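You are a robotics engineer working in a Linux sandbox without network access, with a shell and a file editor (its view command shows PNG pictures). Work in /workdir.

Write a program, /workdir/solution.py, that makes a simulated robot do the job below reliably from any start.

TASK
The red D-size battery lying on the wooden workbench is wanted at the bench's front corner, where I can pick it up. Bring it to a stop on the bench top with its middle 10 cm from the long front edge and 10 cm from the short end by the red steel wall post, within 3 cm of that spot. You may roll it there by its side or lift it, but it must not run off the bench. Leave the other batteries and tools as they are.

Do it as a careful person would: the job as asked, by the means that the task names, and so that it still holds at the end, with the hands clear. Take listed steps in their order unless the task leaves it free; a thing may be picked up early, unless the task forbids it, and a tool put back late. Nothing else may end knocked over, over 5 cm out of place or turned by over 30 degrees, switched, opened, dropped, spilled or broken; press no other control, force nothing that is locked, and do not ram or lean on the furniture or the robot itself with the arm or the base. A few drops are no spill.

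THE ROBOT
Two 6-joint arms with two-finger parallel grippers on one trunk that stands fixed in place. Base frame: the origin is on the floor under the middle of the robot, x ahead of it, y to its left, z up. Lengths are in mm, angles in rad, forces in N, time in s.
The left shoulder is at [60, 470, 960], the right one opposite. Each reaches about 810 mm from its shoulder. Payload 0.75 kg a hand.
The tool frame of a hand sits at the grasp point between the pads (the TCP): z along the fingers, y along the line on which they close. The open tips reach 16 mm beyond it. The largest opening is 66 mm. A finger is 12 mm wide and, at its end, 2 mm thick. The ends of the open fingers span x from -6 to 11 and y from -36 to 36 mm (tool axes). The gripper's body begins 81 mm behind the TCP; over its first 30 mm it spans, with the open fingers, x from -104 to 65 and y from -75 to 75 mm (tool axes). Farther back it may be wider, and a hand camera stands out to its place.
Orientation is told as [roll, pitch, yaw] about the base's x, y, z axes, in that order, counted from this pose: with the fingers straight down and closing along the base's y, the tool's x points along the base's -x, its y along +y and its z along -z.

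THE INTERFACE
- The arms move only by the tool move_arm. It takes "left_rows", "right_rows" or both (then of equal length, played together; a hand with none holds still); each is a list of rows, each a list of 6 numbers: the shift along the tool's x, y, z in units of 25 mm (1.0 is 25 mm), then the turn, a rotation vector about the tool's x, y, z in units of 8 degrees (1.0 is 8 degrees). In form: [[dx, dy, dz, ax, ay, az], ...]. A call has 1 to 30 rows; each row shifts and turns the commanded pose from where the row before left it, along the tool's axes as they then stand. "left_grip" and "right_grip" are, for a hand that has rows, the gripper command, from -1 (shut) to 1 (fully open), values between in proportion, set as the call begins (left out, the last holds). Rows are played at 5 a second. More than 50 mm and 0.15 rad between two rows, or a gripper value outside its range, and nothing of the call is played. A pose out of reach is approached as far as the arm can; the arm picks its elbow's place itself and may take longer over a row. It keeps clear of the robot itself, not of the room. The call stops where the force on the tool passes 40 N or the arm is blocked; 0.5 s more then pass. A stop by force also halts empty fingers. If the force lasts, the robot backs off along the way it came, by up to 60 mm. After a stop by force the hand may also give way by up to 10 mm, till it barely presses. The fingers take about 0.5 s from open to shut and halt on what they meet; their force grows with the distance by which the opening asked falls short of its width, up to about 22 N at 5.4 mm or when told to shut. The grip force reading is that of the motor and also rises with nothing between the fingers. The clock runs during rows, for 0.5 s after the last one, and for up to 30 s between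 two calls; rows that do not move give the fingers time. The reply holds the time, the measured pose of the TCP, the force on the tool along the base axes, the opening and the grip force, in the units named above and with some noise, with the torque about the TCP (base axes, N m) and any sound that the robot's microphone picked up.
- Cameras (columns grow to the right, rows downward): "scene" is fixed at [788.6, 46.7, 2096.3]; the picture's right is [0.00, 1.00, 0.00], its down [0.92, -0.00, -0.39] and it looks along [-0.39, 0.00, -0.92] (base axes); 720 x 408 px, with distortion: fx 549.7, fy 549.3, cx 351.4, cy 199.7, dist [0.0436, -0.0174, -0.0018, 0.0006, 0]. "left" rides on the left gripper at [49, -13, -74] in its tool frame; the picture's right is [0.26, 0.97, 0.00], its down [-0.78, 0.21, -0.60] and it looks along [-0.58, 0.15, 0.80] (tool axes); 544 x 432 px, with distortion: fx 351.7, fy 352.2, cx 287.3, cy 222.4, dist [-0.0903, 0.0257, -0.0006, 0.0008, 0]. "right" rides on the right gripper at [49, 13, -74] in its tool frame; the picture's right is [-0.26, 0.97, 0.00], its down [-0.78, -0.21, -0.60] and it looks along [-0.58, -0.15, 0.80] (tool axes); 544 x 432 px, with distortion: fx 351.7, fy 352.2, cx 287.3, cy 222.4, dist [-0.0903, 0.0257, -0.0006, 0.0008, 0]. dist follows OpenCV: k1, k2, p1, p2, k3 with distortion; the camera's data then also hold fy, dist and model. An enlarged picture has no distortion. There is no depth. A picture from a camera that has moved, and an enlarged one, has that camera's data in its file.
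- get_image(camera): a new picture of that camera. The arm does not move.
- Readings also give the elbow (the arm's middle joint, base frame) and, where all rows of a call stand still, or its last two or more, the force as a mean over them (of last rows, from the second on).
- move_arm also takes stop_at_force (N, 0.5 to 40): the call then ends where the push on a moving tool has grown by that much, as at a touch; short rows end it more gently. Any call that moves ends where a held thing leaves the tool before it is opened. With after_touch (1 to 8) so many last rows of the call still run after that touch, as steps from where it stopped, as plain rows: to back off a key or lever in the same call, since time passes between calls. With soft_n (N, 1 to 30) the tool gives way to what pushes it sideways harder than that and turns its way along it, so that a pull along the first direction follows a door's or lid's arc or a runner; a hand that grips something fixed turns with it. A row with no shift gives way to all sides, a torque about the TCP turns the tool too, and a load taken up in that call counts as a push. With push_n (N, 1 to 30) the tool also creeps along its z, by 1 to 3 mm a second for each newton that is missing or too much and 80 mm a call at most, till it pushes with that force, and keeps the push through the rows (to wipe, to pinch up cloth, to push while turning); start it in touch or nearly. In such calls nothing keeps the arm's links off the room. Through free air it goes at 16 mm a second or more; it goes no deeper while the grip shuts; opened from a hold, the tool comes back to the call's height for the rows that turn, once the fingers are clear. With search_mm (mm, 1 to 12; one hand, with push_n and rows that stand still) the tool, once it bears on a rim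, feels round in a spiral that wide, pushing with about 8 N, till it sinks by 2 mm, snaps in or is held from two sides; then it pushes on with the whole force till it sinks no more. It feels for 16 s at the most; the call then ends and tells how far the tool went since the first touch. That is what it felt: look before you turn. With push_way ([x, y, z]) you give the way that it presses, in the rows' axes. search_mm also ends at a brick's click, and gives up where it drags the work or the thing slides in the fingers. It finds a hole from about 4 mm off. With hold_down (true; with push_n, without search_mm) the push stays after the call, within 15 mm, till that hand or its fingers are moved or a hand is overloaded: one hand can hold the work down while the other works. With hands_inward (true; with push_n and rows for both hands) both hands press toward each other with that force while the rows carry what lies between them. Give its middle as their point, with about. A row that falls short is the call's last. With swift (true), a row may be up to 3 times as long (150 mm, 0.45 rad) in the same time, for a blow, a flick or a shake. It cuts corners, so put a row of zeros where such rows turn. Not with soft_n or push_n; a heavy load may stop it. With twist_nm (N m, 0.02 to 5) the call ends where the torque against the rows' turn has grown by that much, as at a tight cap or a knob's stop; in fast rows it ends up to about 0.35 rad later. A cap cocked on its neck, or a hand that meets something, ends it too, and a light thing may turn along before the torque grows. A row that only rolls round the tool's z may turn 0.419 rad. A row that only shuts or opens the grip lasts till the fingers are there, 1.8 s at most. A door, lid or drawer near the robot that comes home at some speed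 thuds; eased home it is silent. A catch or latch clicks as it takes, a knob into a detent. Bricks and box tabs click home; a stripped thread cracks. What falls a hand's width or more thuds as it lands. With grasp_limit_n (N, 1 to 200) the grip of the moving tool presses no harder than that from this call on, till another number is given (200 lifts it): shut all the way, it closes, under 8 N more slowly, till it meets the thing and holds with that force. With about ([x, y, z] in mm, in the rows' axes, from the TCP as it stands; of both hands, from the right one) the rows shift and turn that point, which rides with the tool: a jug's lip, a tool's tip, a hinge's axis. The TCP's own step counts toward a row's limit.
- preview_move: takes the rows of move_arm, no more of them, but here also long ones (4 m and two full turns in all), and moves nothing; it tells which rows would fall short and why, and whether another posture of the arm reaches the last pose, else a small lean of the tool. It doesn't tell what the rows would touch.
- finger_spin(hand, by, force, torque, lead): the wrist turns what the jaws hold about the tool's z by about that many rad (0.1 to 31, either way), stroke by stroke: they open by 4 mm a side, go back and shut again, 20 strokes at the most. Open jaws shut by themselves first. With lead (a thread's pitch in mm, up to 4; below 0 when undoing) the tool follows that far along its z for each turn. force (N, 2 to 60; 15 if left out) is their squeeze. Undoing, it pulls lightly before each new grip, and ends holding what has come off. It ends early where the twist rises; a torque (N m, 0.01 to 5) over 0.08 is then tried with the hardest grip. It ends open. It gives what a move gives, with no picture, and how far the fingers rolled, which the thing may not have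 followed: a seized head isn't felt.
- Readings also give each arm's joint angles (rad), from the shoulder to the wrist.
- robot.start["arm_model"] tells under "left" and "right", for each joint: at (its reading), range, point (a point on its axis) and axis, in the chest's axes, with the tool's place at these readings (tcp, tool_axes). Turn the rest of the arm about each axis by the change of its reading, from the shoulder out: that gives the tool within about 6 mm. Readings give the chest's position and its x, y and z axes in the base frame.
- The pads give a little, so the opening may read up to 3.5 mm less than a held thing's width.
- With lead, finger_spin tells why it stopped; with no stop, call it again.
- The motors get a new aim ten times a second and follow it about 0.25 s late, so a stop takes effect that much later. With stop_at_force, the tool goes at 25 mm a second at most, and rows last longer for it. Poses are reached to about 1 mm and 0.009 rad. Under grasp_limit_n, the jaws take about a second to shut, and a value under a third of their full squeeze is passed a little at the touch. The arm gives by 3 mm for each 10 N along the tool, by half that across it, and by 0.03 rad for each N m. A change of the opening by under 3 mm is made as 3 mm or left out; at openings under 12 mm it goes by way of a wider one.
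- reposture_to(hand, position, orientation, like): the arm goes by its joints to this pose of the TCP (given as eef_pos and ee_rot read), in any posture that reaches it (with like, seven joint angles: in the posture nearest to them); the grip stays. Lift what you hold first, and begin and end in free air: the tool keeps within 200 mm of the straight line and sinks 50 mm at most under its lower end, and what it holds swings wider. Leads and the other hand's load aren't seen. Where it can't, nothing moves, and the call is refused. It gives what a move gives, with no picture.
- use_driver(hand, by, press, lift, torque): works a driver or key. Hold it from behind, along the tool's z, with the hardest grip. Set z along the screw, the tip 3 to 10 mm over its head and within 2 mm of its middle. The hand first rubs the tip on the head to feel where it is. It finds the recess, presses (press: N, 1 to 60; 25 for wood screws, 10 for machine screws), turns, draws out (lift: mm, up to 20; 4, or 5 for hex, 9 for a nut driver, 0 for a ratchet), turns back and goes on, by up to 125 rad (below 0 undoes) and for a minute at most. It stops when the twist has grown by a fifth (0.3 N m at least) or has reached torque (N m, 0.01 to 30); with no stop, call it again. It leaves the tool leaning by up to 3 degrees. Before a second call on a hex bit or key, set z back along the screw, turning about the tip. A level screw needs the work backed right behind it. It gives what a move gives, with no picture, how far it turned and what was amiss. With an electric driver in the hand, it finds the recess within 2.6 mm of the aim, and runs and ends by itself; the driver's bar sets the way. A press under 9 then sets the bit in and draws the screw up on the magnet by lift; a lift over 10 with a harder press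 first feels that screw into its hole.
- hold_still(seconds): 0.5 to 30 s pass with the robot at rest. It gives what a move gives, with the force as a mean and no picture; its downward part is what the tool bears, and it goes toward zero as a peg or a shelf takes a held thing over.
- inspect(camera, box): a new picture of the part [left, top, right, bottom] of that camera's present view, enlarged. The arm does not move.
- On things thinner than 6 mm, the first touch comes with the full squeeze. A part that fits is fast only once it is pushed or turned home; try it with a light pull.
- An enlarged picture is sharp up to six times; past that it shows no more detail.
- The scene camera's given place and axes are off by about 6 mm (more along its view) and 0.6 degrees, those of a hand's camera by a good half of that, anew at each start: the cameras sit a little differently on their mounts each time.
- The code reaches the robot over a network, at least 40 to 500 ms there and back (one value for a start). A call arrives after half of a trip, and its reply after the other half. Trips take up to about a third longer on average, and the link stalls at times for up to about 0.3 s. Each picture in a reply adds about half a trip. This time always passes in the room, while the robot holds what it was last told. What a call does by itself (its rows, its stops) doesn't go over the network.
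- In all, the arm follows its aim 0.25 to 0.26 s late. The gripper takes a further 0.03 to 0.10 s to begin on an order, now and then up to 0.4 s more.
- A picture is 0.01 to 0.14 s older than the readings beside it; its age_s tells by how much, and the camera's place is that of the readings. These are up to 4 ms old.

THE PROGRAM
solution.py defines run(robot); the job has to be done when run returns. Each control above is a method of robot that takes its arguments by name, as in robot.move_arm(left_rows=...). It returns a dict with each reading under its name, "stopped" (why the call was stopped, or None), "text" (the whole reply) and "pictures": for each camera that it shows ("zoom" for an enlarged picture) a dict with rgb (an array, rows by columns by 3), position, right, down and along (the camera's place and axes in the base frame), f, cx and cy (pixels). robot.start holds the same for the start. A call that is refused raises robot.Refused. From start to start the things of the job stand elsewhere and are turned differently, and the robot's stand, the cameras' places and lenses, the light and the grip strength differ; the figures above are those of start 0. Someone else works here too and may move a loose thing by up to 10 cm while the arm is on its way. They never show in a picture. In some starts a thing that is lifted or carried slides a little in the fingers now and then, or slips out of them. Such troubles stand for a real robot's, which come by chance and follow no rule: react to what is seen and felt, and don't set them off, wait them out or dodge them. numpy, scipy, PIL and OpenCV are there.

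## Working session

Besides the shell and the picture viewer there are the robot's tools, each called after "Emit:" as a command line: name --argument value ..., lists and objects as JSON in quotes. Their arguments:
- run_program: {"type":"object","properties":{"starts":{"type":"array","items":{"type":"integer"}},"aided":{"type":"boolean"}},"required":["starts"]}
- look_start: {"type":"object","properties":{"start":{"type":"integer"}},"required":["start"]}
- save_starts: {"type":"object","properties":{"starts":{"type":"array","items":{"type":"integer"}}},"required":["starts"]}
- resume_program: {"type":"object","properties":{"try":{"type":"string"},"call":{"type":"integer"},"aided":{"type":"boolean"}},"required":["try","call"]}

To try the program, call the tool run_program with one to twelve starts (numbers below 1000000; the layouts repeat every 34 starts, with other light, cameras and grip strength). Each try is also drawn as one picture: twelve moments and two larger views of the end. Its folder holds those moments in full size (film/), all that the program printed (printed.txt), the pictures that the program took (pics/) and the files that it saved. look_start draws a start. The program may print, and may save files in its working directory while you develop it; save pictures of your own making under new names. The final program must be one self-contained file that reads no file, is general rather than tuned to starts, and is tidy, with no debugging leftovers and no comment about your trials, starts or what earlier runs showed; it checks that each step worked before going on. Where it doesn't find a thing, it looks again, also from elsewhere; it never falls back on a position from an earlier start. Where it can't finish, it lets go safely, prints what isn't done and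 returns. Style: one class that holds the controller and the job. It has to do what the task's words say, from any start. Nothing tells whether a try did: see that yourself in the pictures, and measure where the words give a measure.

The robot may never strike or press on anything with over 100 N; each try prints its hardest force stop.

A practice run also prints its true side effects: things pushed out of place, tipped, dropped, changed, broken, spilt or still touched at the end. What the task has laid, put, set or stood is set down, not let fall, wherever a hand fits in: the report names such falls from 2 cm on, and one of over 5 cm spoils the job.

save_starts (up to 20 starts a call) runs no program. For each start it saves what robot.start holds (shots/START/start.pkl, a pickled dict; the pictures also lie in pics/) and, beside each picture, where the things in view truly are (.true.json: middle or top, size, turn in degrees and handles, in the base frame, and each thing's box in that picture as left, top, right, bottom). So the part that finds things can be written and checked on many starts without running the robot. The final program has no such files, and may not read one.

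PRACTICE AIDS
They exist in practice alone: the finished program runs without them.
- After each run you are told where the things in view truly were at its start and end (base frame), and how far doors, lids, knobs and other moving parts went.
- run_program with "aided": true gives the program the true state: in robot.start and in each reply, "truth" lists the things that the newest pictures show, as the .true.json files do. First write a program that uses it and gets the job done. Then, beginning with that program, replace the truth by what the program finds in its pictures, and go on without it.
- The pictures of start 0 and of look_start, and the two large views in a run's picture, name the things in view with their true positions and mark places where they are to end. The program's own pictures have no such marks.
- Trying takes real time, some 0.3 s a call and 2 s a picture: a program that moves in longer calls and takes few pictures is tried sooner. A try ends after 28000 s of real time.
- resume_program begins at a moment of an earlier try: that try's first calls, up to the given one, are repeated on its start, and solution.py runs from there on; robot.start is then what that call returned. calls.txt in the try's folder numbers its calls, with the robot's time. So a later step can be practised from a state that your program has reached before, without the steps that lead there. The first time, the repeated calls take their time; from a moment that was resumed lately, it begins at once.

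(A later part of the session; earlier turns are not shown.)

```bash
cd /workdir && wc -l src/main.py && cat src/main.py
```

```text
830 src/main.py
"""Bring the red D-size battery to the front corner of the workbench.

The scene camera gives the rough places of the bench corner and the battery.  A hand then looks
at the bench from several sides, which calibrates its wrist and its camera on the wood grain and
fixes the corner.  The battery is gripped by its sides, carried low, set down by touch and looked
at again.  Lengths are in mm and angles in rad; a pose is a pair (position, axes as columns).
"""
from itertools import combinations, product
from types import SimpleNamespace as Record

import cv2
import numpy as np
from scipy import ndimage
from scipy.optimize import least_squares
from scipy.spatial.transform import Rotation

DEG = np.pi / 180
UP = np.array([0.0, 0.0, 1.0])
FINGERS_DOWN = np.diag([-1.0, 1.0, -1.0])

# The job, in the bench's frame: from the corner along the front edge, then along the short end.
SPOT = np.array([100.0, 100.0])
CLOSE_ENOUGH, TOLERANCE = 15.0, 30.0
POST_ZONE = (-55.0, 505.0)      # beside the short end, the post takes the room behind this point
USUAL_BENCH_HEIGHT = 920.0      # only where the search for the bench top begins
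CLUTTER_HEIGHT = 42.0           # taken for whatever else lies near the battery

# The battery, along its axis from its middle toward the white plus end.
RADIUS, HALF_LENGTH = 16.5, 30.5
SLEEVE, WHITE_BAND = (-29.0, 13.5), (16.0, 20.0, 24.0)

# The arms.  Joints: heading, shoulder, elbow, forearm roll, wrist pitch, spin.
MAX_GAP = 66.0
MAX_STRETCH = 0.987
JOINT_LOW = np.array([-3.0, -1.5, 0.0, -1.5, 0.25, -2.4])
JOINT_HIGH = np.array([3.0, 1.38, 2.8, 1.5, 2.12, 2.4])
JOINT_PLAY = np.array([0.002, 0.018, 0.0095, 0.0, 0.004, 0.0])    # half the friction dead band
TAKE_UP = 10.0                  # how fast a reversing joint is led across its dead band
TUCK_RADIUS, TUCK_HEIGHT = 200.0, 170.0

# Heights: of a look and of the finger tips over the bench, the others over the grip.
VIEW_HEIGHT, TIP_HEIGHT, NEAR_HEIGHT, CARRY_HEIGHT = 115.0, 4.0, 50.0, 16.0

# Calibration views: spin, tilt and roll in degrees, and extra height.
TOUR = ((-120, 0, 0, 0), (-60, 0, 15, 0), (-30, 20, -12, -15), (0, -8, 0, 25),
        (30, 20, 12, -15), (60, 0, -15, 0), (120, 0, 0, 0))


class BatteryJob:
    """Finds the corner and the battery, moves the battery and checks the result."""

    def __init__(self, robot):
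        self.robot = robot
        self.state = robot.start
        self.arms = [self._describe_arm(name) for name in ("left", "right")]
        self.bench = None               # origin (the corner of the top) and axes
        self.scene = None               # the last scene view with the arms drawn back
        self.scene_shift = np.zeros(3)  # from where the scene camera sees things to where they are
        self.wood = {}                  # the tint of the bench for each camera
        self.wood_views = []            # the views on which the hands were calibrated
        self.close_views = []           # the hands' views of the battery's surroundings
        self.carrying = None            # the plan under which a hand holds the battery

    # ---------------------------------------------------------------- the job

    def run(self):
        try:
            self._do_job()
        except (RuntimeError, self.robot.Refused) as trouble:
            print(f"Not done: the battery is not known to lie on the corner spot ({trouble}).")
            self._stand_down()

    def _do_job(self):
        battery = self._find_bench()
        self._measure_corner()
        if battery is not None:
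            battery.centre = battery.centre + self.scene_shift
        miss = None
        for _ in range(5):
            seen_there_before, miss = miss is not None, self._deliver(battery or self._search_by_hand())
            battery = self._survey()
            if miss is not None and (seen_there_before or battery and self._miss(battery) < TOLERANCE):
                print(f"Done: the battery rests {miss:.0f} mm from the spot; the hands are clear.")
                return
        raise RuntimeError("repeated attempts did not bring it there")

    def _deliver(self, battery):
        """Work till a hand sees the battery at rest on the spot; return how far off it lies."""
        self.close_views = []
        arm = self._plan(battery).arm
        self._calibrate(arm)
        before, battery = None, self._look_over(arm, battery.centre)
        for _ in range(14):
            if battery is None:
                return None
            place = battery.centre
            steady = before is not None and np.linalg.norm(place - before.centre) < 3
            if self._miss(battery) < CLOSE_ENOUGH:
                if steady:
                    return self._miss(battery)
                self._wait(1.5)
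            else:
                plan = self._plan(battery)
                arm = plan.arm
                if steady and self._is_at(arm, self._backed(plan.grip), 12, 7 * DEG):
                    place = self._transfer(plan)
                else:
                    self._calibrate(arm)
                    self._travel(arm, self._backed(plan.grip))
            before, battery = battery, self._look(arm) or self._look_over(arm, place)
        return None

    def _transfer(self, plan):
        """Grip, carry and set down the battery; return where it was last known to be."""
        arm = plan.arm
        self._set_gap(arm, plan.gap)
        if (self._glide(arm, self._backed(plan.grip, NEAR_HEIGHT - 8), 6, within=2.0)
                and self._glide(arm, self._backed(plan.grip, 8), 6, within=2.0)
                and self._glide(arm, plan.grip, 3, within=1.2)):
            self._set_gap(arm, 0)
            if self._holding(arm):
                self.carrying = plan
                for pose in plan.route:
                    if not (self._glide(arm, pose, 8, within=3.0) and self._holding(arm)):
                        break
                self._set_down(plan)
        last_known = self._pose(arm)[0]
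        self._let_go(plan)
        return last_known

    def _set_down(self, plan):
        """Lower the held battery till the bench is felt or the height of the pick-up is reached."""
        arm, level = plan.arm, plan.grip[0][2]
        (x, y, _), axes = self._pose(arm)
        if self._holding(arm):
            self._glide(arm, (np.array([x, y, level + 8]), axes), 3)
        for _ in range(4):
            height = self._pose(arm)[0][2]
            if height < level + 1.5 or not self._holding(arm):
                return
            free = self._glide(arm, (np.array([x, y, level - 1]), axes), 2, stop_at_force=6)
            if not free and self._pose(arm)[0][2] > height - 1:
                return

    def _let_go(self, plan):
        """Ease the fingers off, let the battery settle between them and draw back."""
        arm = plan.arm
        if self.carrying is not None and self._holding(arm):
            self._set_gap(arm, self._gap(arm) + 7)
            self._set_gap(arm, max(plan.gap, self._gap(arm)))
            self._wait(0.5)
        self.carrying = None
        self._glide(arm, self._backed(self._pose(arm)), 6)
        self._set_gap(arm, MAX_GAP)

    def _stand_down(self):
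        try:
            if self.carrying is not None:
                self._set_down(self.carrying)
                self._let_go(self.carrying)
            for arm in self.arms:
                self._tuck(arm)
        except (RuntimeError, self.robot.Refused) as trouble:
            print(f"The arms could not be drawn back ({trouble}).")

    def _miss(self, battery):
        return np.linalg.norm(self._on_bench(battery.centre)[:2] - SPOT)

    def _on_bench(self, points):
        return (points - self.bench.origin) @ self.bench.axes

    def _from_bench(self, along, back, height=0.0):
        return self.bench.origin + np.stack(np.broadcast_arrays(along, back, height), -1) @ self.bench.axes.T

    # ---------------------------------------------------------------- finding the bench

    def _find_bench(self):
        """Place the corner roughly by the scene camera; return the battery if that shows too."""
        for arm in self.arms:
            self._tuck(arm)
        for _ in range(3):
            view = self._view(self.robot.get_image(camera="scene")["pictures"]["scene"])
            self.bench = self._rough_corner(view)
            if self.bench is not None:
                break
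        else:
            raise RuntimeError("no corner of the bench is in sight")
        self._learn_wood("scene", [view])
        battery = self._battery_in_scene(view, height_doubt=25.0)
        if battery is not None:
            ray = self.bench.origin - view.eye
            self.bench.origin = view.eye + ray * (battery.centre[2] - RADIUS - view.eye[2]) / ray[2]
        return battery

    def _rough_corner(self, view):
        """The corner of the wooden top that points at the robot."""
        step, middle = 5.0, np.array([450.0, 0.0, USUAL_BENCH_HEIGHT])
        ticks = np.arange(-700, 701, step)
        tint, seen = self._tint(view, middle + np.stack(np.meshgrid(ticks, ticks, 0, indexing="ij"), -1)[:, :, 0])
        warmth = np.clip((tint[..., 0] + 0.1) * 500, 0, 255).astype(np.uint8)
        limit = cv2.threshold(warmth[seen], 0, 255, cv2.THRESH_OTSU)[0]
        votes = np.where(warmth > limit, 1, -1) * seen
        return self._fit_corner(votes, Record(origin=middle, axes=np.eye(3)), step, np.arange(0, 360, 1.5), 400, 20, 90)

    def _measure_corner(self):
        """Fix the corner by the camera of the nearer hand, which looks out over both edges."""
        rough = self.bench.origin
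        arm = min(self.arms, key=lambda a: np.linalg.norm(a.shoulder - self._from_bench(*SPOT)))
        self._calibrate(arm)
        views = list(self.wood_views)
        ticks = np.arange(-280.0, 281.0)
        for place in (SPOT * 0.6, SPOT * 1.3, None):
            cells = self._from_bench(ticks[:, None], ticks[None, :])
            votes = np.clip(sum(self._wood_votes(view, cells) for view in views), -1, 1)
            bench = self._fit_corner(votes, self.bench, 1.0, np.arange(-4, 4.1, 0.25), 240, 8, 50)
            if bench is not None and np.linalg.norm(bench.origin - self.bench.origin) < 80:
                self.bench, self.scene_shift = bench, bench.origin - rough
                self.scene.eye = self.scene.eye + self.scene_shift
                return
            if place is not None:
                views += self._tour(arm, self._from_bench(*place), TOUR[::2])
        raise RuntimeError("the edges of the bench could not be measured")

    def _fit_corner(self, votes, frame, step, angles, length, width, least):
        """Match two strips of wood, with none outside them, to a map of votes centred on the frame."""
        half, long, wide = len(votes) // 2, int(length / step), int(width / step)
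        ticks = (np.arange(len(votes)) - half - 0.5) * step
        best, best_score = None, 0
        for angle in angles:
            turn = cv2.getRotationMatrix2D((half, half), -angle, 1.0)
            turned = cv2.warpAffine(votes.astype(np.float32), turn, votes.shape)
            edges = []
            for size, across in (((wide, long), 1), ((long, wide), 0)):
                strip = cv2.boxFilter(turned, -1, size, anchor=(0, 0), normalize=False, borderType=cv2.BORDER_CONSTANT)
                edges.append(np.minimum(strip, -np.roll(strip, wide, across)) * step / wide)
            axes = frame.axes @ self._turn("Z", angle * DEG)
            along, back, _ = frame.origin @ axes
            facing = np.outer(along + ticks > -50, back + ticks > -50)
            score = (edges[0] + edges[1]) * (np.minimum(*edges) > least) * facing
            row, column = np.unravel_index(score.argmax(), score.shape)
            if score[row, column] > best_score:
                best_score = score[row, column]
                best = Record(origin=frame.origin + axes @ [ticks[row], ticks[column], 0], axes=axes)
        return best

    # ---------------------------------------------------------------- calibrating a hand

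    def _calibrate(self, arm):
        """Find the arm's zeros and its camera's mount that make all views of the wood agree."""
        if arm.calibrated:
            return
        views = []
        for place in (SPOT, SPOT + [30, 40]):
            views += self._tour(arm, self._from_bench(*place), TOUR)
            arm.calibrated = self._fit_hand(arm, views)
            if arm.calibrated:
                self.wood_views += views
                return
        raise RuntimeError(f"the {arm.name} camera's views of the bench do not agree")

    def _tour(self, arm, place, stations):
        views = []
        for spin, tilt, roll, extra in stations:
            self._travel(arm, self._view_pose(arm, place, VIEW_HEIGHT + extra, spin, tilt, roll), within=None)
            views.append(self._hand_view(arm))
        return views

    def _fit_hand(self, arm, views):
        """The first hand also finds the height of the bench, the second its own place by the first."""
        wrist_and_mount = [0.035] * 3 + [3.5] * 3 + [0.006] * 3
        doubt = np.array(wrist_and_mount + ([0.03, 25, 25, 4, 0] if self.wood_views else [0, 0, 0, 0, 30]))
        first_origin = self.bench.origin
        self._learn_wood(arm.name, views)

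        def mismatch(guess, matches):
            values = guess * doubt
            arm.zero, arm.mount = np.r_[values[9], 0, 0, values[:3]], values[3:9]
            arm.shoulder = arm.told_shoulder + values[10:13]
            self.bench.origin = first_origin + values[13] * UP
            for view in views:
                self._place_camera(view)
            level = self.bench.origin[2]
            return np.concatenate([self._on_level(match.one, match.here, level)
                                   - self._on_level(match.other, match.there, level) for match in matches])[:, :2]

        def residuals(guess, matches, noise):
            gaps = mismatch(guess, matches) / noise
            size = np.linalg.norm(gaps, axis=1, keepdims=True) + 1e-9
            return np.r_[(gaps * np.sqrt(np.log1p(size ** 2)) / size).ravel(), guess]

        guess = np.zeros(len(doubt))
        for step, search, noises in ((1.3, 42, (15, 3)), (0.8, 18, (1.5,)), (0.8, 6, (0.6,))):
            matches = self._match_grain(views, step, search)
            if len(matches) < 4:
                return False
            for noise in noises:
                guess = least_squares(residuals, guess, args=(matches, noise), ftol=1e-5).x
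        agree = np.linalg.norm(mismatch(guess, matches), axis=1) < 1.0
        across = np.concatenate([[match.other.arm is not arm] * len(match.here) for match in matches])
        return agree[~across].sum() >= 30 and agree.mean() > 0.5 and (not self.wood_views or agree[across].sum() >= 15)

    def _match_grain(self, views, step, search, half=20):
        """Pixels at which one of these views and any other view show the same patch of wood."""
        ticks = np.arange(-search * step, 330.0, step)
< truncated lines 307-554 >
...) <= 0, taken)
        taken[:16] = taken[:, :16] = False
        taken = cv2.morphologyEx(taken.astype(np.uint8), cv2.MORPH_OPEN, np.ones((7, 7)))
        outside, inside = (cv2.distanceTransform(mask, cv2.DIST_L2, 5) for mask in (1 - taken, taken))
        distance = np.minimum(outside - inside, 200) * step

        def room(points):
            local = self._on_bench(points)
            index = np.clip(np.round(local[..., :2] / step), 0, len(ticks) - 1).astype(int)
            clutter = np.maximum(distance[index[..., 0], index[..., 1]], local[..., 2] - CLUTTER_HEIGHT)
            return np.minimum(clutter, self._post_room(points))
        return room

    def _post_room(self, points):
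        local = self._on_bench(points)
        return np.maximum(local[..., 0] - POST_ZONE[0], POST_ZONE[1] - local[..., 1])

    def _plan(self, battery):
        """Choose the hand, the grip, the place to set the battery down and the way there."""
        room = self._map_room()
        options = []
        for arm, pitch, roll in product(self.arms, (0, 10, 20, 30, 38, 45), (0, -12, 12)):
            tilt = self._turn("YX", -pitch * DEG, roll * DEG) @ FINGERS_DOWN
            grips = self._grips(arm, battery, tilt, room)
            if grips:
                grip = min(grips, key=lambda option: option.cost)
                place, cost = self._placing(arm, grip, battery, room)
                grip.place = place
                grip.cost += cost + 0.25 * pitch + 0.8 * abs(roll) + (0 if arm.calibrated else 12)
                options += [grip] if place is not None else []
        if not options:
            raise RuntimeError("neither hand can reach it")
        plan = min(options, key=lambda option: option.cost)
        plan.route = self._route(plan, battery, room)
        return plan

    def _grips(self, arm, battery, tilt, room):
        """All grips on the battery's sides at one tilt of the hand that the arm can make."""
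        grips = []
        for end, skew, slide, gap in product((0, 180), (0, -9, 9, -18, 18), (0, -10, 10), (MAX_GAP, 54, 44)):
            if gap < 2 * RADIUS / np.cos(skew * DEG) + 20 * np.tan(abs(skew) * DEG) + 9:
                continue
            heading = battery.yaw + (end + skew) * DEG
            turn = self._turn("Z", heading)
            hand = self._hand(gap) @ tilt.T
            outward = np.cross([1.0, 0.0, 0.0], tilt[:, 1])
            outward = outward / outward[2]
            rise = max(0.0, TIP_HEIGHT - RADIUS - hand[:, 2].min())
            middle = np.r_[battery.centre[:2], self.bench.origin[2] + RADIUS] + slide * self._turn("Z", battery.yaw)[:, 0]
            grip = (middle + turn @ outward * rise, turn @ tilt)
            near = self._backed(grip)
            if rise > 10 or not (self._reaches(arm, grip) and self._reaches(arm, near)):
                continue
            sweep = np.linspace(grip[0], near[0], 4)[:, None] + hand @ turn.T
            cost = (6 * max(0.0, 9 - room(sweep).min()) + 1.2 * abs(skew) + 0.6 * abs(slide) + 0.3 * (MAX_GAP - gap)
                    + 4 * abs(self._inverse(arm, grip)[5]) - 5 * self._is_at(arm, near, 12, 7 * DEG))
            grips.append(Record(arm=arm, grip=grip, gap=gap, heading=heading, cost=cost))
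        return grips

    def _placing(self, arm, plan, battery, room):
        """The pose that lays the battery on the spot, or as near it as this grip reaches."""
        offset, hand = plan.grip[0] - battery.centre, self._hand(plan.gap)
        spots = sorted(product((0, -8, -25, -45), (0, 8, 35, 70)), key=np.linalg.norm)
        best = (None, np.inf)
        for shortfall in spots:
            miss = np.linalg.norm(shortfall)
            base_cost = miss if miss < CLOSE_ENOUGH - 4 else 40 + 0.2 * miss
            middle = self._from_bench(*(SPOT + shortfall))
            if base_cost >= best[1] or miss > self._miss(battery) - CLOSE_ENOUGH / 2:
                break
            for angle in np.arange(-120, 121, 15):
                turn = self._turn("Z", angle * DEG)
                place = (np.r_[(middle + turn @ offset)[:2], plan.grip[0][2]], turn @ plan.grip[1])
                cost = base_cost + 0.05 * abs(angle)
                if cost < best[1] and self._reaches(arm, place) and self._reaches(arm, self._backed(place)):
                    cost += 6 * max(0.0, 12 - room(place[0] + hand @ place[1].T).min())
                    best = min(best, (place, cost), key=lambda option: option[1])
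        return best

    def _route(self, plan, battery, room):
        """The low way with most room: straight or round the clutter, and only else over it."""
        (start, start_axes), (end, end_axes) = plan.grip, plan.place
        axis = self._turn("Z", battery.yaw)
        outline = np.array(list(product((-HALF_LENGTH, 0, HALF_LENGTH), (-RADIUS, RADIUS), (-RADIUS,))))
        load = np.r_[self._hand(2 * RADIUS), (battery.centre + outline @ axis.T - start) @ start_axes]
        vias = [(start + end) / 2] + [start + reach * self._turn("Z", angle)[:, 0]
                                      for reach in (50, 110) for angle in np.arange(0, 360, 30) * DEG]
        halfway = self._line(plan.grip, plan.place, 2)[0][1]
        routes = []
        for lift, via, axes in product((CARRY_HEIGHT, CLUTTER_HEIGHT + 6), vias, (halfway, start_axes)):
            route = [(position + lift * UP, turn) for position, turn in (plan.grip, (via, axes), plan.place)]
            poses = self._line(route[0], route[1], 8) + self._line(route[1], route[2], 12)
            points = np.array([position + load @ turn.T for position, turn in poses])
            edge = self._on_bench(np.array([position for position, _ in poses]))[:, :2].min(axis=1)
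            cost = (np.maximum(0, 14 - room(points).min(axis=1)).sum() + np.maximum(0, 45 - edge).sum()
                    + 30 * sum(not self._reaches(plan.arm, pose) for pose in poses[::2])
                    + 0.1 * (np.linalg.norm(via - start) + np.linalg.norm(end - via)) + 3 * lift)
            routes.append((cost, route))
        return min(routes, key=lambda option: option[0])[1]

    def _view_pose(self, arm, place, height, spin, tilt=0, roll=0):
        """A pose that points the hand at a place on the bench, leaning out as far as it must."""
        place = np.r_[place[:2], self.bench.origin[2]]
        outward = self._turn("Z", np.arctan2(*(place - arm.shoulder)[1::-1]))
        for effort in range(0, 200, 5):
            lean, short = min(effort, 30), 2 * max(effort - 30, 0)
            axes = outward @ self._turn("YXZ", -(tilt + lean) * DEG, roll * DEG, spin * DEG) @ FINGERS_DOWN
            position = place + axes[:, 2] * height / axes[2, 2] - short * outward[:, 0]
            intrusion = 15 - self._post_room(position + self._hand(MAX_GAP) @ axes.T).min()
            pose = (position - max(0.0, intrusion) * self.bench.axes[:, 1], axes)
            if self._reaches(arm, pose, spare=8):
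                return pose
        raise RuntimeError(f"the {arm.name} hand cannot look at the bench")

    @staticmethod
    def _backed(pose, height=NEAR_HEIGHT):
        """The pose drawn back along the fingers till it is so much higher."""
        position, axes = pose
        return position + axes[:, 2] * height / axes[2, 2], axes

    @staticmethod
    def _finger(gap, side, pad=0.0):
        share = np.linspace(0, 1, 8)[:, None]
        tip = np.array([[x, y, 16 + pad] for x in (-6 - pad, 11 + pad) for y in (-pad, 3 + pad)])
        root = np.array([[x, y, -60] for x in (-16 - pad, 24 + pad) for y in (-pad, 30 + pad)])
        points = (tip + share[..., None] * (root - tip)).reshape(-1, 3)
        return (points + [0, gap / 2, 0]) * [1, side, 1]

    def _hand(self, gap):
        """Points on the fingers, the front of the gripper's body and the camera, in tool axes."""
        body = product(np.linspace(-104, 65, 7), np.linspace(-75, 75, 7), [-81])
        camera = product((38, 68), (-35, 0, 35), [-66])
        return np.r_[self._finger(gap, -1), self._finger(gap, 1), list(body), list(camera)]

    # ---------------------------------------------------------------- the arms

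    def _describe_arm(self, name):
        model = self.state["arm_model"][name]
        chain = np.array([model["point"][1], model["point"][3], model["point"][5], model["tcp"]])
        shoulder = chain[0] + self.state["chest position"]
        return Record(name=name, shoulder=shoulder, told_shoulder=shoulder,
                      links=np.linalg.norm(np.diff(chain, axis=0), axis=1),
                      zero=np.zeros(6), mount=np.zeros(6), slack=np.zeros(6), calibrated=False, tucked=False)

    @staticmethod
    def _turn(order, *angles):
        return Rotation.from_euler(order, angles if len(angles) > 1 else angles[0]).as_matrix()

    def _forward(self, arm, joints):
        upper = self._turn("ZY", joints[0], joints[1])
        fore = self._turn("ZY", joints[0], joints[1] + joints[2])
        axes = fore @ self._turn("ZYZ", *joints[3:])
        return arm.shoulder + arm.links @ [upper[:, 2], fore[:, 2], axes[:, 2]], axes

    def _inverse(self, arm, pose):
        upper, fore, tool = arm.links
        wrist = pose[0] - tool * pose[1][:, 2] - arm.shoulder
        span = min(np.linalg.norm(wrist), 0.997 * (upper + fore))
        heading = np.arctan2(wrist[1], wrist[0])
        shoulder = (np.arctan2(np.hypot(*wrist[:2]), wrist[2])
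                    - np.arccos((upper ** 2 + span ** 2 - fore ** 2) / (2 * upper * span)))
        elbow = np.arccos((span ** 2 - upper ** 2 - fore ** 2) / (2 * upper * fore))
        in_forearm = self._turn("ZY", heading, shoulder + elbow).T @ pose[1]
        return np.r_[heading, shoulder, elbow, Rotation.from_matrix(in_forearm).as_euler("ZYZ")]

    def _reaches(self, arm, pose, spare=0.0):
        span = np.linalg.norm(pose[0] - arm.links[2] * pose[1][:, 2] - arm.shoulder)
        if not 150 < span < MAX_STRETCH * arm.links[:2].sum() - spare:
            return False
        joints = self._inverse(arm, pose) - arm.zero
        return bool(np.all((JOINT_LOW < joints) & (joints < JOINT_HIGH)))

    def _read_pose(self, arm):
        """The pose as the robot tells it, without the calibration."""
        axes = self._turn("xyz", *self.state[f"{arm.name}_ee_rot"]) @ FINGERS_DOWN
        return np.array(self.state[f"{arm.name}_eef_pos"], float), axes

    def _joints(self, arm):
        position, axes = self._read_pose(arm)
        return self._inverse(arm, (position + arm.shoulder - arm.told_shoulder, axes)) + arm.zero

    def _pose(self, arm):
        return self._forward(arm, self._joints(arm))

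    @staticmethod
    def _apart(one, other):
        return np.linalg.norm(other[0] - one[0]), Rotation.from_matrix(one[1].T @ other[1]).magnitude()

    def _is_at(self, arm, pose, distance, angle):
        shift, turn = self._apart(self._pose(arm), pose)
        return shift < distance and turn < angle

    @staticmethod
    def _line(start, end, steps):
        turn = Rotation.from_matrix(start[1].T @ end[1]).as_rotvec()
        return [(start[0] + share * (end[0] - start[0]), start[1] @ Rotation.from_rotvec(share * turn).as_matrix())
                for share in np.arange(1, steps + 1) / steps]

    def _gap(self, arm):
        return self.state[f"{arm.name}_finger_gap"]

    def _holding(self, arm):
        return 24 < self._gap(arm) < 43

    def _set_gap(self, arm, gap):
        if abs(self._gap(arm) - gap) > 1.5:
            order = {f"{arm.name}_rows": [[0.0] * 6] * 2, f"{arm.name}_grip": float(2 * gap / MAX_GAP - 1)}
            self.state = self.robot.move_arm(**order)

    def _wait(self, seconds):
        self.state = self.robot.hold_still(seconds=seconds)

    def _tuck(self, arm, heading=None):
        """Draw the hand in toward its shoulder, high above the bench; there it can swing freely."""
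        if heading is None:
            if arm.tucked:
                return
            heading = self._joints(arm)[0]
        turn = self._turn("Z", heading)
        self._swing(arm, (arm.shoulder + turn @ [TUCK_RADIUS, 0, TUCK_HEIGHT], turn @ FINGERS_DOWN))
        arm.tucked = True

    def _travel(self, arm, pose, within=3.0):
        """Go through free air to a pose over the bench, with the other arm out of the way."""
        for other in self.arms:
            if other is not arm:
                self._tuck(other)
        if arm.tucked:
            self._tuck(arm, self._inverse(arm, pose)[0])
            arm.tucked = False
        self._swing(arm, pose)
        if within is not None:
            self._glide(arm, pose, 6, within)

    def _swing(self, arm, pose):
        """Move by the joints, in a slight arch so that the hand comes to the pose from above."""
        start, end = self._joints(arm), self._inverse(arm, pose)
        shift, _ = self._apart(self._pose(arm), pose)
        steps = int(max(shift / 14, np.abs(end - start).sum() / 0.09)) + 2
        share = (1 - np.cos(np.arange(1, steps + 1) * np.pi / steps)) / 2 * 0.3 + 0.7 * np.arange(1, steps + 1) / steps
        path = start + share[:, None] * (end - start)
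        path[:, 1] -= min(0.05, 0.004 * (steps - 2)) * np.sin(np.pi * share)
        if not self._follow(arm, path):
            raise RuntimeError(f"the {arm.name} arm met something on its way")

    def _glide(self, arm, pose, step, within=None, **options):
        """Move in a straight line, then trim the pose if asked; False if the move was stopped."""
        for trim in range(5 if within else 1):
            here = self._pose(arm)
            shift, turn = self._apart(here, pose)
            if within and shift < within and turn < 1.5 * DEG:
                break
            line = self._line(here, pose, int(max(shift / step, turn / 0.06)) + 1)
            if not self._follow(arm, [self._inverse(arm, waypoint) for waypoint in line], **options):
                return False
        return True

    def _follow(self, arm, path, **options):
        """Lead the joints along a path, each aimed ahead by its dead band; False if stopped."""
        for first in range(0, len(path), 29):
            joints = self._joints(arm)
            position, axes = self._forward(arm, joints - arm.zero + arm.slack)
            rows = []
            for target in path[first:first + 29]:
                arm.slack = np.clip(arm.slack + TAKE_UP * (target - joints), -JOINT_PLAY, JOINT_PLAY)
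                joints = target
                aim, aim_axes = self._forward(arm, joints - arm.zero + arm.slack)
                turn = Rotation.from_matrix(axes.T @ aim_axes).as_rotvec()
                rows.append(np.r_[(aim - position) @ axes / 25, turn / (8 * DEG)].tolist())
                position, axes = aim, aim_axes
            self.state = self.robot.move_arm(**{f"{arm.name}_rows": rows + [[0.0] * 6]}, **options)
            if self.state["stopped"]:
                arm.slack = np.zeros(6)
                return False
        return True


def run(robot):
    BatteryJob(robot).run()
```

```bash
cd /workdir && cat src/spy.py; cat src/dev.sh; ls runs dev; cat runs/008_start2/trace.txt
```

```text
# ======== development wrapper ========
import pickle, time, traceback
np.set_printoptions(suppress=True, linewidth=220, precision=1)
class Spy:
    def __init__(s, robot): s.r=robot; s.start=robot.start; s.Refused=robot.Refused; s.log=[('start',{},robot.start)]
    def __getattr__(s, n):
        def f(**kw):
            r=getattr(s.r,n)(**kw); s.log.append((n,kw,r))
            if r.get('stopped') or 'out of reach' in r['text']: print('   !!',len(s.log)-1,r.get('stopped'),'REACH' if 'out of reach' in r['text'] else '')
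            return r
        return f
def trace(job):
    J=job; rb=job.robot
    def truth():
        for n,k,r in rb.log[::-1]:
            for t in r.get('truth',[]):
                if t['name']=='d-size battery' and t['centre'][2]<948: return np.array(t['centre']),t['yaw']
            if 'truth' in r and r.get('pictures'): break
    def bat(b): return None if b is None else f"{b.centre} uv {J._on_bench(b.centre)} yaw {np.degrees(b.yaw)%360:.0f} fit {b.misfit:.2f} white {b.whiteness:.0f} truth {truth()}"
    def wrap(name,show):
        f=getattr(J,name)
        def g(*a,**k):
            t=time.process_time(); r=f(*a,**k); m=show(r,*a,**k)
            if m is not False: print(f"[{len(rb.log)-1:3d} {J.state['t']:5.0f}s cpu{time.process_time()-t:4.1f}] {name}",m)
            return r
        setattr(J,name,g)
    ang=lambda: round(float(np.degrees(np.arctan2(*J.bench.axes[1::-1,0]))),2)
    wrap('_find_bench',lambda r:f"{J.bench.origin} {ang()} {J.wood}")
    wrap('_measure_corner',lambda r:f"{J.bench.origin} {ang()} shift {J.scene_shift} goal {J._from_bench(*SPOT)}")
    wrap('_fit_hand',lambda r,arm,v:f"{arm.name} {r} zero {np.degrees(arm.zero)} mount {arm.mount[:3]} {np.degrees(arm.mount[3:])} shoulder {arm.shoulder-arm.told_shoulder} level {J.bench.origin[2]:.1f}")
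    wrap('_match_grain',lambda r,v,st,se:False if se>6 else f"{sum(len(m.here) for m in r)} across {sum(len(m.here) for m in r if m.one.arm is not m.other.arm)}")
    wrap('_battery_in',lambda r,v,*a:f"{v.arm.name if v.arm else 'scene'} {bat(r)}")
    wrap('_plan',lambda r,b:f"{r.arm.name} cost {r.cost:.0f} gap {r.gap} tilt {np.degrees(np.arccos(-r.grip[1][2,2])):.0f} roll {np.degrees(np.arcsin(r.grip[1][2,1])):.0f} skew {(np.degrees(r.heading-b.yaw)+90)%180-90:.0f} grip {r.grip[0]} q {np.degrees(J._inverse(r.arm,r.grip))} place {J._on_bench(r.place[0])} via {J._on_bench(r.route[1][0])}")
    wrap('_glide',lambda r,arm,pose,*a,**k:f"{r} to h={J._on_bench(pose[0])[2]:.0f} err {J._pose(arm)[0]-pose[0]} {np.degrees(J._apart(J._pose(arm),pose)[1]):.1f} gap {J._gap(arm)}")
    wrap('_set_gap',lambda r,arm,g:f"{g:.0f} -> {J._gap(arm)}")
def run(robot):
    spy=Spy(robot); job=BatteryJob(spy); trace(job)
    try: job.run()
    except Exception: traceback.print_exc(); print(traceback.format_exc())
    finally: pickle.dump(spy.log,open('log.pkl','wb'))
cd /workdir/src && python - <<'P'
m=open('main.py').read(); spy=open('spy.py').read()
spy=spy.replace("import pickle, time, traceback","import pickle, time, traceback\n_out=open('trace.txt','w')\ndef print(*a):\n    _out.write(' '.join(map(str,a))+'\\n'); _out.flush()\n    if str(a[0])[:4] in ('Done','Not ','Trac','The '): __import__('builtins').print(*a)")
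open('/workdir/solution.py','w').write(m+spy)
P
dev:
a.png
b.png
camerr.py
corner0.py
corners.pkl
f_left.png
f_right.png
fing.py
fing2.py
geo.py
hands.png
he0.py
he1.py
he2.py
he_007_start2.png
he_007_start29.png
he_007_start30.png
m_007_start2.png
m_007_start29.png
m_007_start30.png
mount_007_start2.pkl
mount_007_start29.pkl
mount_007_start30.pkl
ov.py
ov2.py
post.png
post.py
post2.py
rect.png
rectc.png
s3.py
sheet.py
sheet0.png
sheet18.png
sheet2.py
sheet27.png
sheet9.png
sleeve.py
t_cal.py
t_cal2.py
t_cal3.py
v_007_start2.png
v_007_start29.png
v_007_start30.png

runs:
002_start1
004_start2
004_start5
005_start2
005_start5
006_start2
007_start2
007_start29
007_start30
008_start0
008_start2
008_start5
[  4     4s cpu 0.1] _battery_in scene [410.  263.7 951.2] uv [137.5 166.2  31.2] yaw 63 fit 0.20 white 323 truth (array([409., 265., 946.]), 63.0)
[  4     4s cpu 0.5] _find_bench [270.3  95.6 934.7] 0.0 {'scene': array([0.2, 0.2], dtype=float32)}
[ 22    59s cpu 0.5] _match_grain 500 across 0
[ 22    59s cpu 1.5] _fit_hand left True zero [ 0.   0.   0.  -2.9 -1.2 -1.2] mount [-3.6  1.4 -8.1] [-0.  -0.3 -0. ] shoulder [0. 0. 0.] level 928.9
[ 22    59s cpu 2.1] _measure_corner [265.8  95.2 928.9] -1.5 shift [-4.5 -0.4 -5.8] goal [368.4 192.5 928.9]
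[ 22    59s cpu 0.8] _plan left cost 6 gap 66.0 tilt 0 roll 0 skew 0 grip [405.5 263.3 948.9] q [-30.9  22.6  85.7  -0.   71.7  86.1] place [100. 100.  20.] via [117.6 135.9  36. ]
[ 24    68s cpu 0.1] _battery_in left [408.6 257.8 951.2] uv [138.5 166.3  22.3] yaw 61 fit 0.49 white 351 truth (array([409., 265., 946.]), 63.0)
[ 24    68s cpu 0.9] _plan left cost 6 gap 66.0 tilt 0 roll 0 skew 0 grip [408.6 257.8 948.9] q [-31.3  23.6  84.3  -0.   72.2  87.2] place [100. 100.  20.] via [119.2 133.1  36. ]
[ 25    75s cpu 0.0] _glide True to h=70 err [ 1.6 -0.4  2. ] 0.3 gap 66.1
[ 26    75s cpu 0.1] _battery_in left [409.9 258.9 951.1] uv [139.8 167.4  22.3] yaw 61 fit 0.43 white 292 truth (array([409., 265., 946.]), 63.0)
[ 26    75s cpu 0.9] _plan left cost 1 gap 66.0 tilt 0 roll 0 skew 0 grip [409.9 258.9 948.9] q [-31.1  23.7  84.1  -0.   72.2  87.5] place [100. 100.  20.] via [119.9 133.7  36. ]
[ 26    75s cpu 0.0] _set_gap 66 -> 66.1
[ 27    77s cpu 0.0] _glide True to h=62 err [-0.6 -1.   1.1] 0.2 gap 66.1
[ 28    79s cpu 0.0] _glide True to h=28 err [ 0.1  1.2 -0.8] 0.2 gap 66.1
[ 29    80s cpu 0.0] _glide True to h=20 err [0.3 0.6 0.7] 0.3 gap 66.1
[ 30    82s cpu 0.0] _set_gap 0 -> 30.4
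[ 31    83s cpu 0.0] _glide True to h=36 err [ 0.8  0.2 -0. ] 0.3 gap 30.4
[ 32    85s cpu 0.0] _glide True to h=36 err [-0.5 -0.2  2.7] 0.3 gap 30.4
[ 33    87s cpu 0.0] _glide True to h=36 err [ 0.4 -0.5 -0.9] 0.4 gap 30.4
[ 34    88s cpu 0.0] _glide True to h=28 err [-0.9  0.9 -0.6] 0.1 gap 30.4
   !! 35 stopped in row 6 (left hand): the force on the tool changed by as much as was asked; the commanded pose now lies on the row's line, as far along as the tool got 
[ 35    90s cpu 0.0] _glide False to h=19 err [ 0.1 -0.5  0.5] 0.4 gap 30.4
[ 36    91s cpu 0.0] _set_gap 37 -> 37.8
[ 37    92s cpu 0.0] _set_gap 66 -> 65.8
[ 39    96s cpu 0.0] _glide True to h=69 err [ 0.4  0.6 -1.6] 0.2 gap 65.8
[ 39    96s cpu 0.0] _set_gap 66 -> 65.8
[ 40    96s cpu 0.1] _battery_in left [380.8 185.  951. ] uv [112.5  92.8  22.1] yaw 62 fit 0.41 white 316 truth (array([381., 191., 947.]), 63.0)
[ 42    98s cpu 0.1] _battery_in left [380.7 185.  951. ] uv [112.5  92.8  22.1] yaw 62 fit 0.41 white 341 truth (array([381., 191., 947.]), 63.0)
[ 46   106s cpu 0.1] _battery_in scene [377.3 189.8 945.4] uv [108.9  97.5  16.5] yaw 63 fit 0.12 white 324 truth (array([381., 191., 947.]), 63.0)
Done: the battery rests 14 mm from the spot; the hands are clear.
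```

```bash
cd /workdir && sed -n 300,560p src/main.py
```

```text
        return agree[~across].sum() >= 30 and agree.mean() > 0.5 and (not self.wood_views or agree[across].sum() >= 15)

    def _match_grain(self, views, step, search, half=20):
        """Pixels at which one of these views and any other view show the same patch of wood."""
        ticks = np.arange(-search * step, 330.0, step)
        cells = self._from_bench(ticks[:, None], ticks[None, :])
        grains = [(view, *self._grain(view, cells)) for view in views + self.wood_views]
        starts = range(search, len(ticks) - 2 * half - search, half)
        size, matches = 2 * half + 1, []
        for (one, grain, wood), (other, other_grain, other_wood) in combinations(grains, 2):
            if one.arm is not views[0].arm:
                break
            here, there = [], []
            for row, column in product(starts, starts):
                patch = np.s_[row:row + size, column:column + size]
                if not (other_wood[row + half, column + half] and wood[patch].all()):
                    continue
                window = other_grain[row - search:row + size + search, column - search:column + size + search]
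                shift = self._peak(cv2.matchTemplate(window, grain[patch], cv2.TM_CCOEFF_NORMED))
                if shift is not None:
                    here.append(cells[row + half, column + half])
                    there.append(here[-1] + self.bench.axes[:, :2] @ (shift - search) * step)
            if here:
                matches.append(Record(one=one, other=other, here=self._project(one, np.array(here)),
                                      there=self._project(other, np.array(there))))
        return matches

    def _grain(self, view, cells):
        rgb, _ = self._sample(view, cells)
        shade = np.log(rgb.sum(axis=2) + 12)
        grain = cv2.GaussianBlur(shade, (0, 0), 1) - cv2.GaussianBlur(shade, (0, 0), 5)
        wood = (self._wood_votes(view, cells) > 0) & (np.linalg.norm(cells - view.eye, axis=2) < 360)
        wood = cv2.morphologyEx(wood.astype(np.uint8), cv2.MORPH_CLOSE, np.ones((5, 5)))
        wood = cv2.erode(wood, np.ones((9, 9))) > 0
        return np.clip(grain, -0.05, 0.05) * wood, wood

    @staticmethod
    def _peak(score):
        """Where a clear maximum lies, to a fraction of a cell."""
        row, column = np.unravel_index(score.argmax(), score.shape)
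        if score[row, column] < 0.65 or not 0 < min(row, column) <= max(row, column) < len(score) - 1:
            return None
        low, top, high = np.array([score[row - 1:row + 2, column], score[row, column - 1:column + 2]]).T
        return np.array([row, column]) + (low - high) / (2 * (low + high - 2 * top) - 1e-9)

    # ---------------------------------------------------------------- finding the battery

    def _survey(self):
        """Draw both arms back and look for the battery with the scene camera."""
        for arm in self.arms:
            self._tuck(arm)
        for _ in range(2):
            view = self._view(self.robot.get_image(camera="scene")["pictures"]["scene"])
            battery = self._battery_in_scene(view, height_doubt=0.5)
            if battery is not None:
                return battery
        return None

    def _battery_in_scene(self, view, height_doubt):
        """Enlarge each red patch on the bench, nearest the spot first, till one is the battery."""
        self.scene = view
        rows, columns = view.clear.shape
        for blob in sorted(self._red_blobs(view), key=self._miss)[:5]:
            column, row = np.clip(self._project(view, blob.centre), (60, 34), (columns - 60, rows - 34)).astype(int).tolist()
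            reply = self.robot.inspect(camera="scene", box=[column - 60, row - 34, column + 60, row + 34])
            battery = self._battery_in(self._view(reply["pictures"]["zoom"]), height_doubt, 1.3)
            if battery is not None:
                self._hide(view, battery)
                return battery
        return None

    def _search_by_hand(self):
        """Scan the bench with the cameras of both hands."""
        for arm in sorted(self.arms, key=lambda a: np.linalg.norm(a.shoulder - self._from_bench(*SPOT))):
            for along, back in ((100, 120), (100, 240), (100, 360), (220, 300), (220, 150)):
                place = self._from_bench(along, back)
                if np.linalg.norm(place - arm.shoulder) < 780:
                    self._calibrate(arm)
                    battery = self._look_over(arm, place, spins=(0,))
                    if battery is not None:
                        return battery
        raise RuntimeError("it is nowhere to be seen")

    def _look_over(self, arm, place, spins=(0, 40, -40)):
        """Look down on a place from several sides, following up any red patch seen near it."""
        spins, height, follow_ups = list(spins), VIEW_HEIGHT, 2
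        while spins:
            self._travel(arm, self._view_pose(arm, place, height, spins[0]), within=None)
            view = self._hand_view(arm)
            battery = self._look(arm, view)
            if battery is not None:
                return battery
            leads = [blob.centre for blob in self._red_blobs(view) if 12 < np.linalg.norm((blob.centre - place)[:2]) < 160]
            if leads and follow_ups:
                place, follow_ups = min(leads, key=lambda lead: np.linalg.norm(lead - place)), follow_ups - 1
            else:
                spins, height = spins[1:], VIEW_HEIGHT + 45
        return None

    def _look(self, arm, view=None):
        view = view or self._hand_view(arm)
        battery = self._battery_in(view, 1.0, 0.9)
        if battery is not None:
            self._hide(view, battery)
            self.close_views.append(view)
        return battery

    def _red_blobs(self, view):
        """Red patches on the bench that are no larger than the battery's sleeve."""
        rgb = cv2.GaussianBlur(view.rgb, (0, 0), 0.7)
        redness = rgb[..., 0] - 1.4 * rgb[..., 1]
        level = self.bench.origin[2] + RADIUS
        joined = cv2.morphologyEx((redness > 25).astype(np.uint8), cv2.MORPH_CLOSE, np.ones((5, 5)))
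        _, labels, stats, middles = cv2.connectedComponentsWithStats(joined)
        blobs = []
        for label in 1 + np.flatnonzero(stats[1:, cv2.CC_STAT_AREA] > 40):
            patch = labels == label
            mask = ndimage.binary_fill_holes(patch & (redness > 0.3 * np.percentile(redness[patch], 90)))
            centre = self._on_level(view, middles[label], level)
            scale = (centre - view.eye) @ view.axes[2] / view.f
            if scale > 0 and 250 < mask.sum() * scale ** 2 < 2600 and self._on_bench(centre)[:2].min() > -20:
                blobs.append(Record(centre=centre, mask=mask.astype(np.uint8), scale=scale))
        return blobs

    def _battery_in(self, view, height_doubt, worst_fit):
        """The red patch, if any, that has the outline of the sleeve and a white band beside it."""
        fits = [fit for blob in self._red_blobs(view) for fit in self._fit_sleeve(view, blob, height_doubt)]
        fits = [fit for fit in fits if fit.misfit < worst_fit and fit.banded]
        return max(fits, key=lambda fit: np.log(fit.whiteness + 1) - fit.misfit, default=None)

    def _fit_sleeve(self, view, blob, height_doubt):
        """Fit the sleeve's outline to a red patch, starting from several directions."""
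        outside, inside = (np.maximum(cv2.distanceTransform(mask, cv2.DIST_L2, 5) - 0.5, 0)
                           for mask in (1 - blob.mask, blob.mask))
        distance = (outside - inside) * blob.scale
        sleeve_red = np.median(view.rgb[blob.mask > 0, 0])

        def residuals(values):
            rims = self._rims(view, values[:3], values[3], SLEEVE).reshape(2, -1, 3)
            sides = np.linspace(rims[0, [0, -1]], rims[1, [0, -1]], 11)[1:-1]
            pixels = self._project(view, np.r_[rims[:, 3:-3].reshape(-1, 3), sides.reshape(-1, 3)])
            gaps = ndimage.map_coordinates(distance, pixels.T[::-1], order=1, mode="nearest")
            return np.r_[gaps, (values[2] - blob.centre[2]) / height_doubt]

        for yaw in np.arange(0, 360, 45) * DEG:
            start = blob.centre - np.mean(SLEEVE) * self._turn("Z", yaw)[:, 0]
            fit = least_squares(lambda step: residuals(np.r_[start, yaw] + step), np.zeros(4),
                                loss="soft_l1", f_scale=0.7, x_scale=[5, 5, 5, 0.2], max_nfev=30)
            centre, heading = start + fit.x[:3], yaw + fit.x[3]
            band = self._sample(view, self._rims(view, centre, heading, WHITE_BAND, share=0.8)[None])[0][0]
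            red, green, blue = np.median(band, axis=0)
            yield Record(centre=centre, yaw=heading, misfit=np.abs(fit.fun).mean(),
                         banded=blue > 0.65 * red and green > 0.6 * sleeve_red,
                         whiteness=blue + np.percentile(band[:, 2], 10))

    @staticmethod
    def _rims(view, centre, yaw, stations, radius=RADIUS, share=1.0):
        """Points on the battery's side that faces the camera, at stations along its axis."""
        axis = np.array([np.cos(yaw), np.sin(yaw), 0.0])
        toward = view.eye - centre
        toward = toward - axis * (toward @ axis)
        distance = np.linalg.norm(toward)
        angles = np.linspace(-share, share, 15)[:, None] * np.arccos(min(radius / distance, 1.0))
        arc = (np.cos(angles) * toward + np.sin(angles) * np.cross(axis, toward)) * radius / distance
        return centre + np.concatenate([arc + station * axis for station in stations])

    def _hide(self, view, battery):
        """Take the battery out of a view, so that it is not mapped as an obstacle."""
        pad = 3.0 if view.arm else 7.0
        ends = (-HALF_LENGTH - pad, HALF_LENGTH + pad)
        front = self._rims(view, battery.centre, battery.yaw, ends, RADIUS + pad)
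        self._blank(view, self._project(view, np.r_[front, 2 * battery.centre - front]))

    # ---------------------------------------------------------------- pictures

    def _view(self, picture, arm=None):
        """A picture without distortion, with its camera's place and the part that can be used."""
        f, middle = picture["f"], np.array([picture["cx"], picture["cy"]])
        ideal = np.array([[f, 0, middle[0]], [0, f, middle[1]], [0, 0, 1]])
        lens = ideal.copy()
        lens[1, 1] = picture.get("fy", f)
        rgb = np.asarray(picture["rgb"], np.float32)
        rgb = cv2.undistort(np.dstack([rgb, np.ones_like(rgb[..., 0])]), lens, np.array(picture.get("dist", [0] * 5), float), None, ideal)
        eye = np.array(picture["position"]) + (0 if arm else self.scene_shift)
        axes = np.array([picture[name] for name in ("right", "down", "along")])
        return Record(rgb=rgb[..., :3].copy(), clear=(rgb[..., 3] > 0.99).astype(np.uint8),
                      f=f, middle=middle, eye=eye, axes=axes, arm=arm)

    def _hand_view(self, arm):
        view = self._view(self.robot.get_image(camera=arm.name)["pictures"][arm.name], arm)
        position, axes = self._read_pose(arm)
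        for side in (-1, 1):
            self._blank(view, self._project(view, position + self._finger(self._gap(arm), side, pad=5.0) @ axes.T))
        view.joints = self._joints(arm) - arm.zero
        view.in_tool = ((view.eye - position) @ axes, view.axes @ axes)
        self._place_camera(view)
        return view

    def _place_camera(self, view):
        """Put a hand's camera where the calibration says that it was."""
        arm, (eye, axes) = view.arm, view.in_tool
        position, tool = self._forward(arm, view.joints + arm.zero)
        view.eye = position + tool @ (eye + arm.mount[:3])
        view.axes = axes @ (tool @ Rotation.from_rotvec(arm.mount[3:]).as_matrix()).T

    @staticmethod
    def _blank(view, pixels):
        cv2.fillConvexPoly(view.clear, cv2.convexHull(np.round(pixels).astype(np.int32)), 0)

    @staticmethod
    def _project(view, points):
        local = (points - view.eye) @ view.axes.T
        return np.clip(view.middle + view.f * local[..., :2] / np.maximum(local[..., 2:], 1.0), -3e4, 3e4)

    @staticmethod
    def _on_level(view, pixels, level):
        rays = (pixels - view.middle) / view.f @ view.axes[:2] + view.axes[2]
        return view.eye + rays * (level - view.eye[2]) / rays[..., 2:]

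    def _sample(self, view, cells):
        pixels = self._project(view, cells).astype(np.float32)
        return (cv2.remap(view.rgb, pixels, None, cv2.INTER_LINEAR),
                cv2.remap(view.clear, pixels, None, cv2.INTER_NEAREST) > 0)

    def _tint(self, view, cells):
        """Warmth and redness of the cells, both free of brightness, and which cells are seen."""
        rgb, seen = self._sample(view, cells)
        red, green, blue = np.moveaxis(np.log(cv2.GaussianBlur(rgb, (0, 0), 0.8) + 4), 2, 0)
        return np.dstack([1.5 * green - blue - 0.5 * red, red - green]), seen

    def _learn_wood(self, camera, views):
        ticks = np.arange(30.0, 260.0, 4.0)
        samples = [self._tint(view, self._from_bench(ticks[:, None], ticks[None, :])) for view in views]
        self.wood[camera] = np.median(np.concatenate([tint[seen] for tint, seen in samples]), axis=0)

    def _wood_votes(self, view, cells):
        """Up to 1 where a cell has the colour of the bench, down to -1 where not, 0 where unseen."""
        tint, seen = self._tint(view, cells)
        warmth, redness = np.moveaxis(tint - self.wood[view.arm.name if view.arm else "scene"], 2, 0)
        margin = np.minimum.reduce([warmth + 0.09, 0.22 - warmth, 0.16 - np.abs(redness)])
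        return np.clip(margin / 0.04, -1, 1) * seen

    # ---------------------------------------------------------------- planning

    def _map_room(self):
        """Return a function that tells how far points are from the clutter and the post."""
        step = 1.5
        ticks = np.arange(0.0, 600.0, step)
        cells = self._from_bench(ticks[:, None], ticks[None, :])
        taken = self._wood_votes(self.scene, cells) < 0
        if self.close_views:
            votes = np.array([self._wood_votes(view, cells) for view in self.close_views[-3:]])
            taken = np.where(votes.any(axis=0), votes.max(axis=0) <= 0, taken)
        taken[:16] = taken[:, :16] = False
        taken = cv2.morphologyEx(taken.astype(np.uint8), cv2.MORPH_OPEN, np.ones((7, 7)))
        outside, inside = (cv2.distanceTransform(mask, cv2.DIST_L2, 5) for mask in (1 - taken, taken))
        distance = np.minimum(outside - inside, 200) * step

        def room(points):
            local = self._on_bench(points)
            index = np.clip(np.round(local[..., :2] / step), 0, len(ticks) - 1).astype(int)
```

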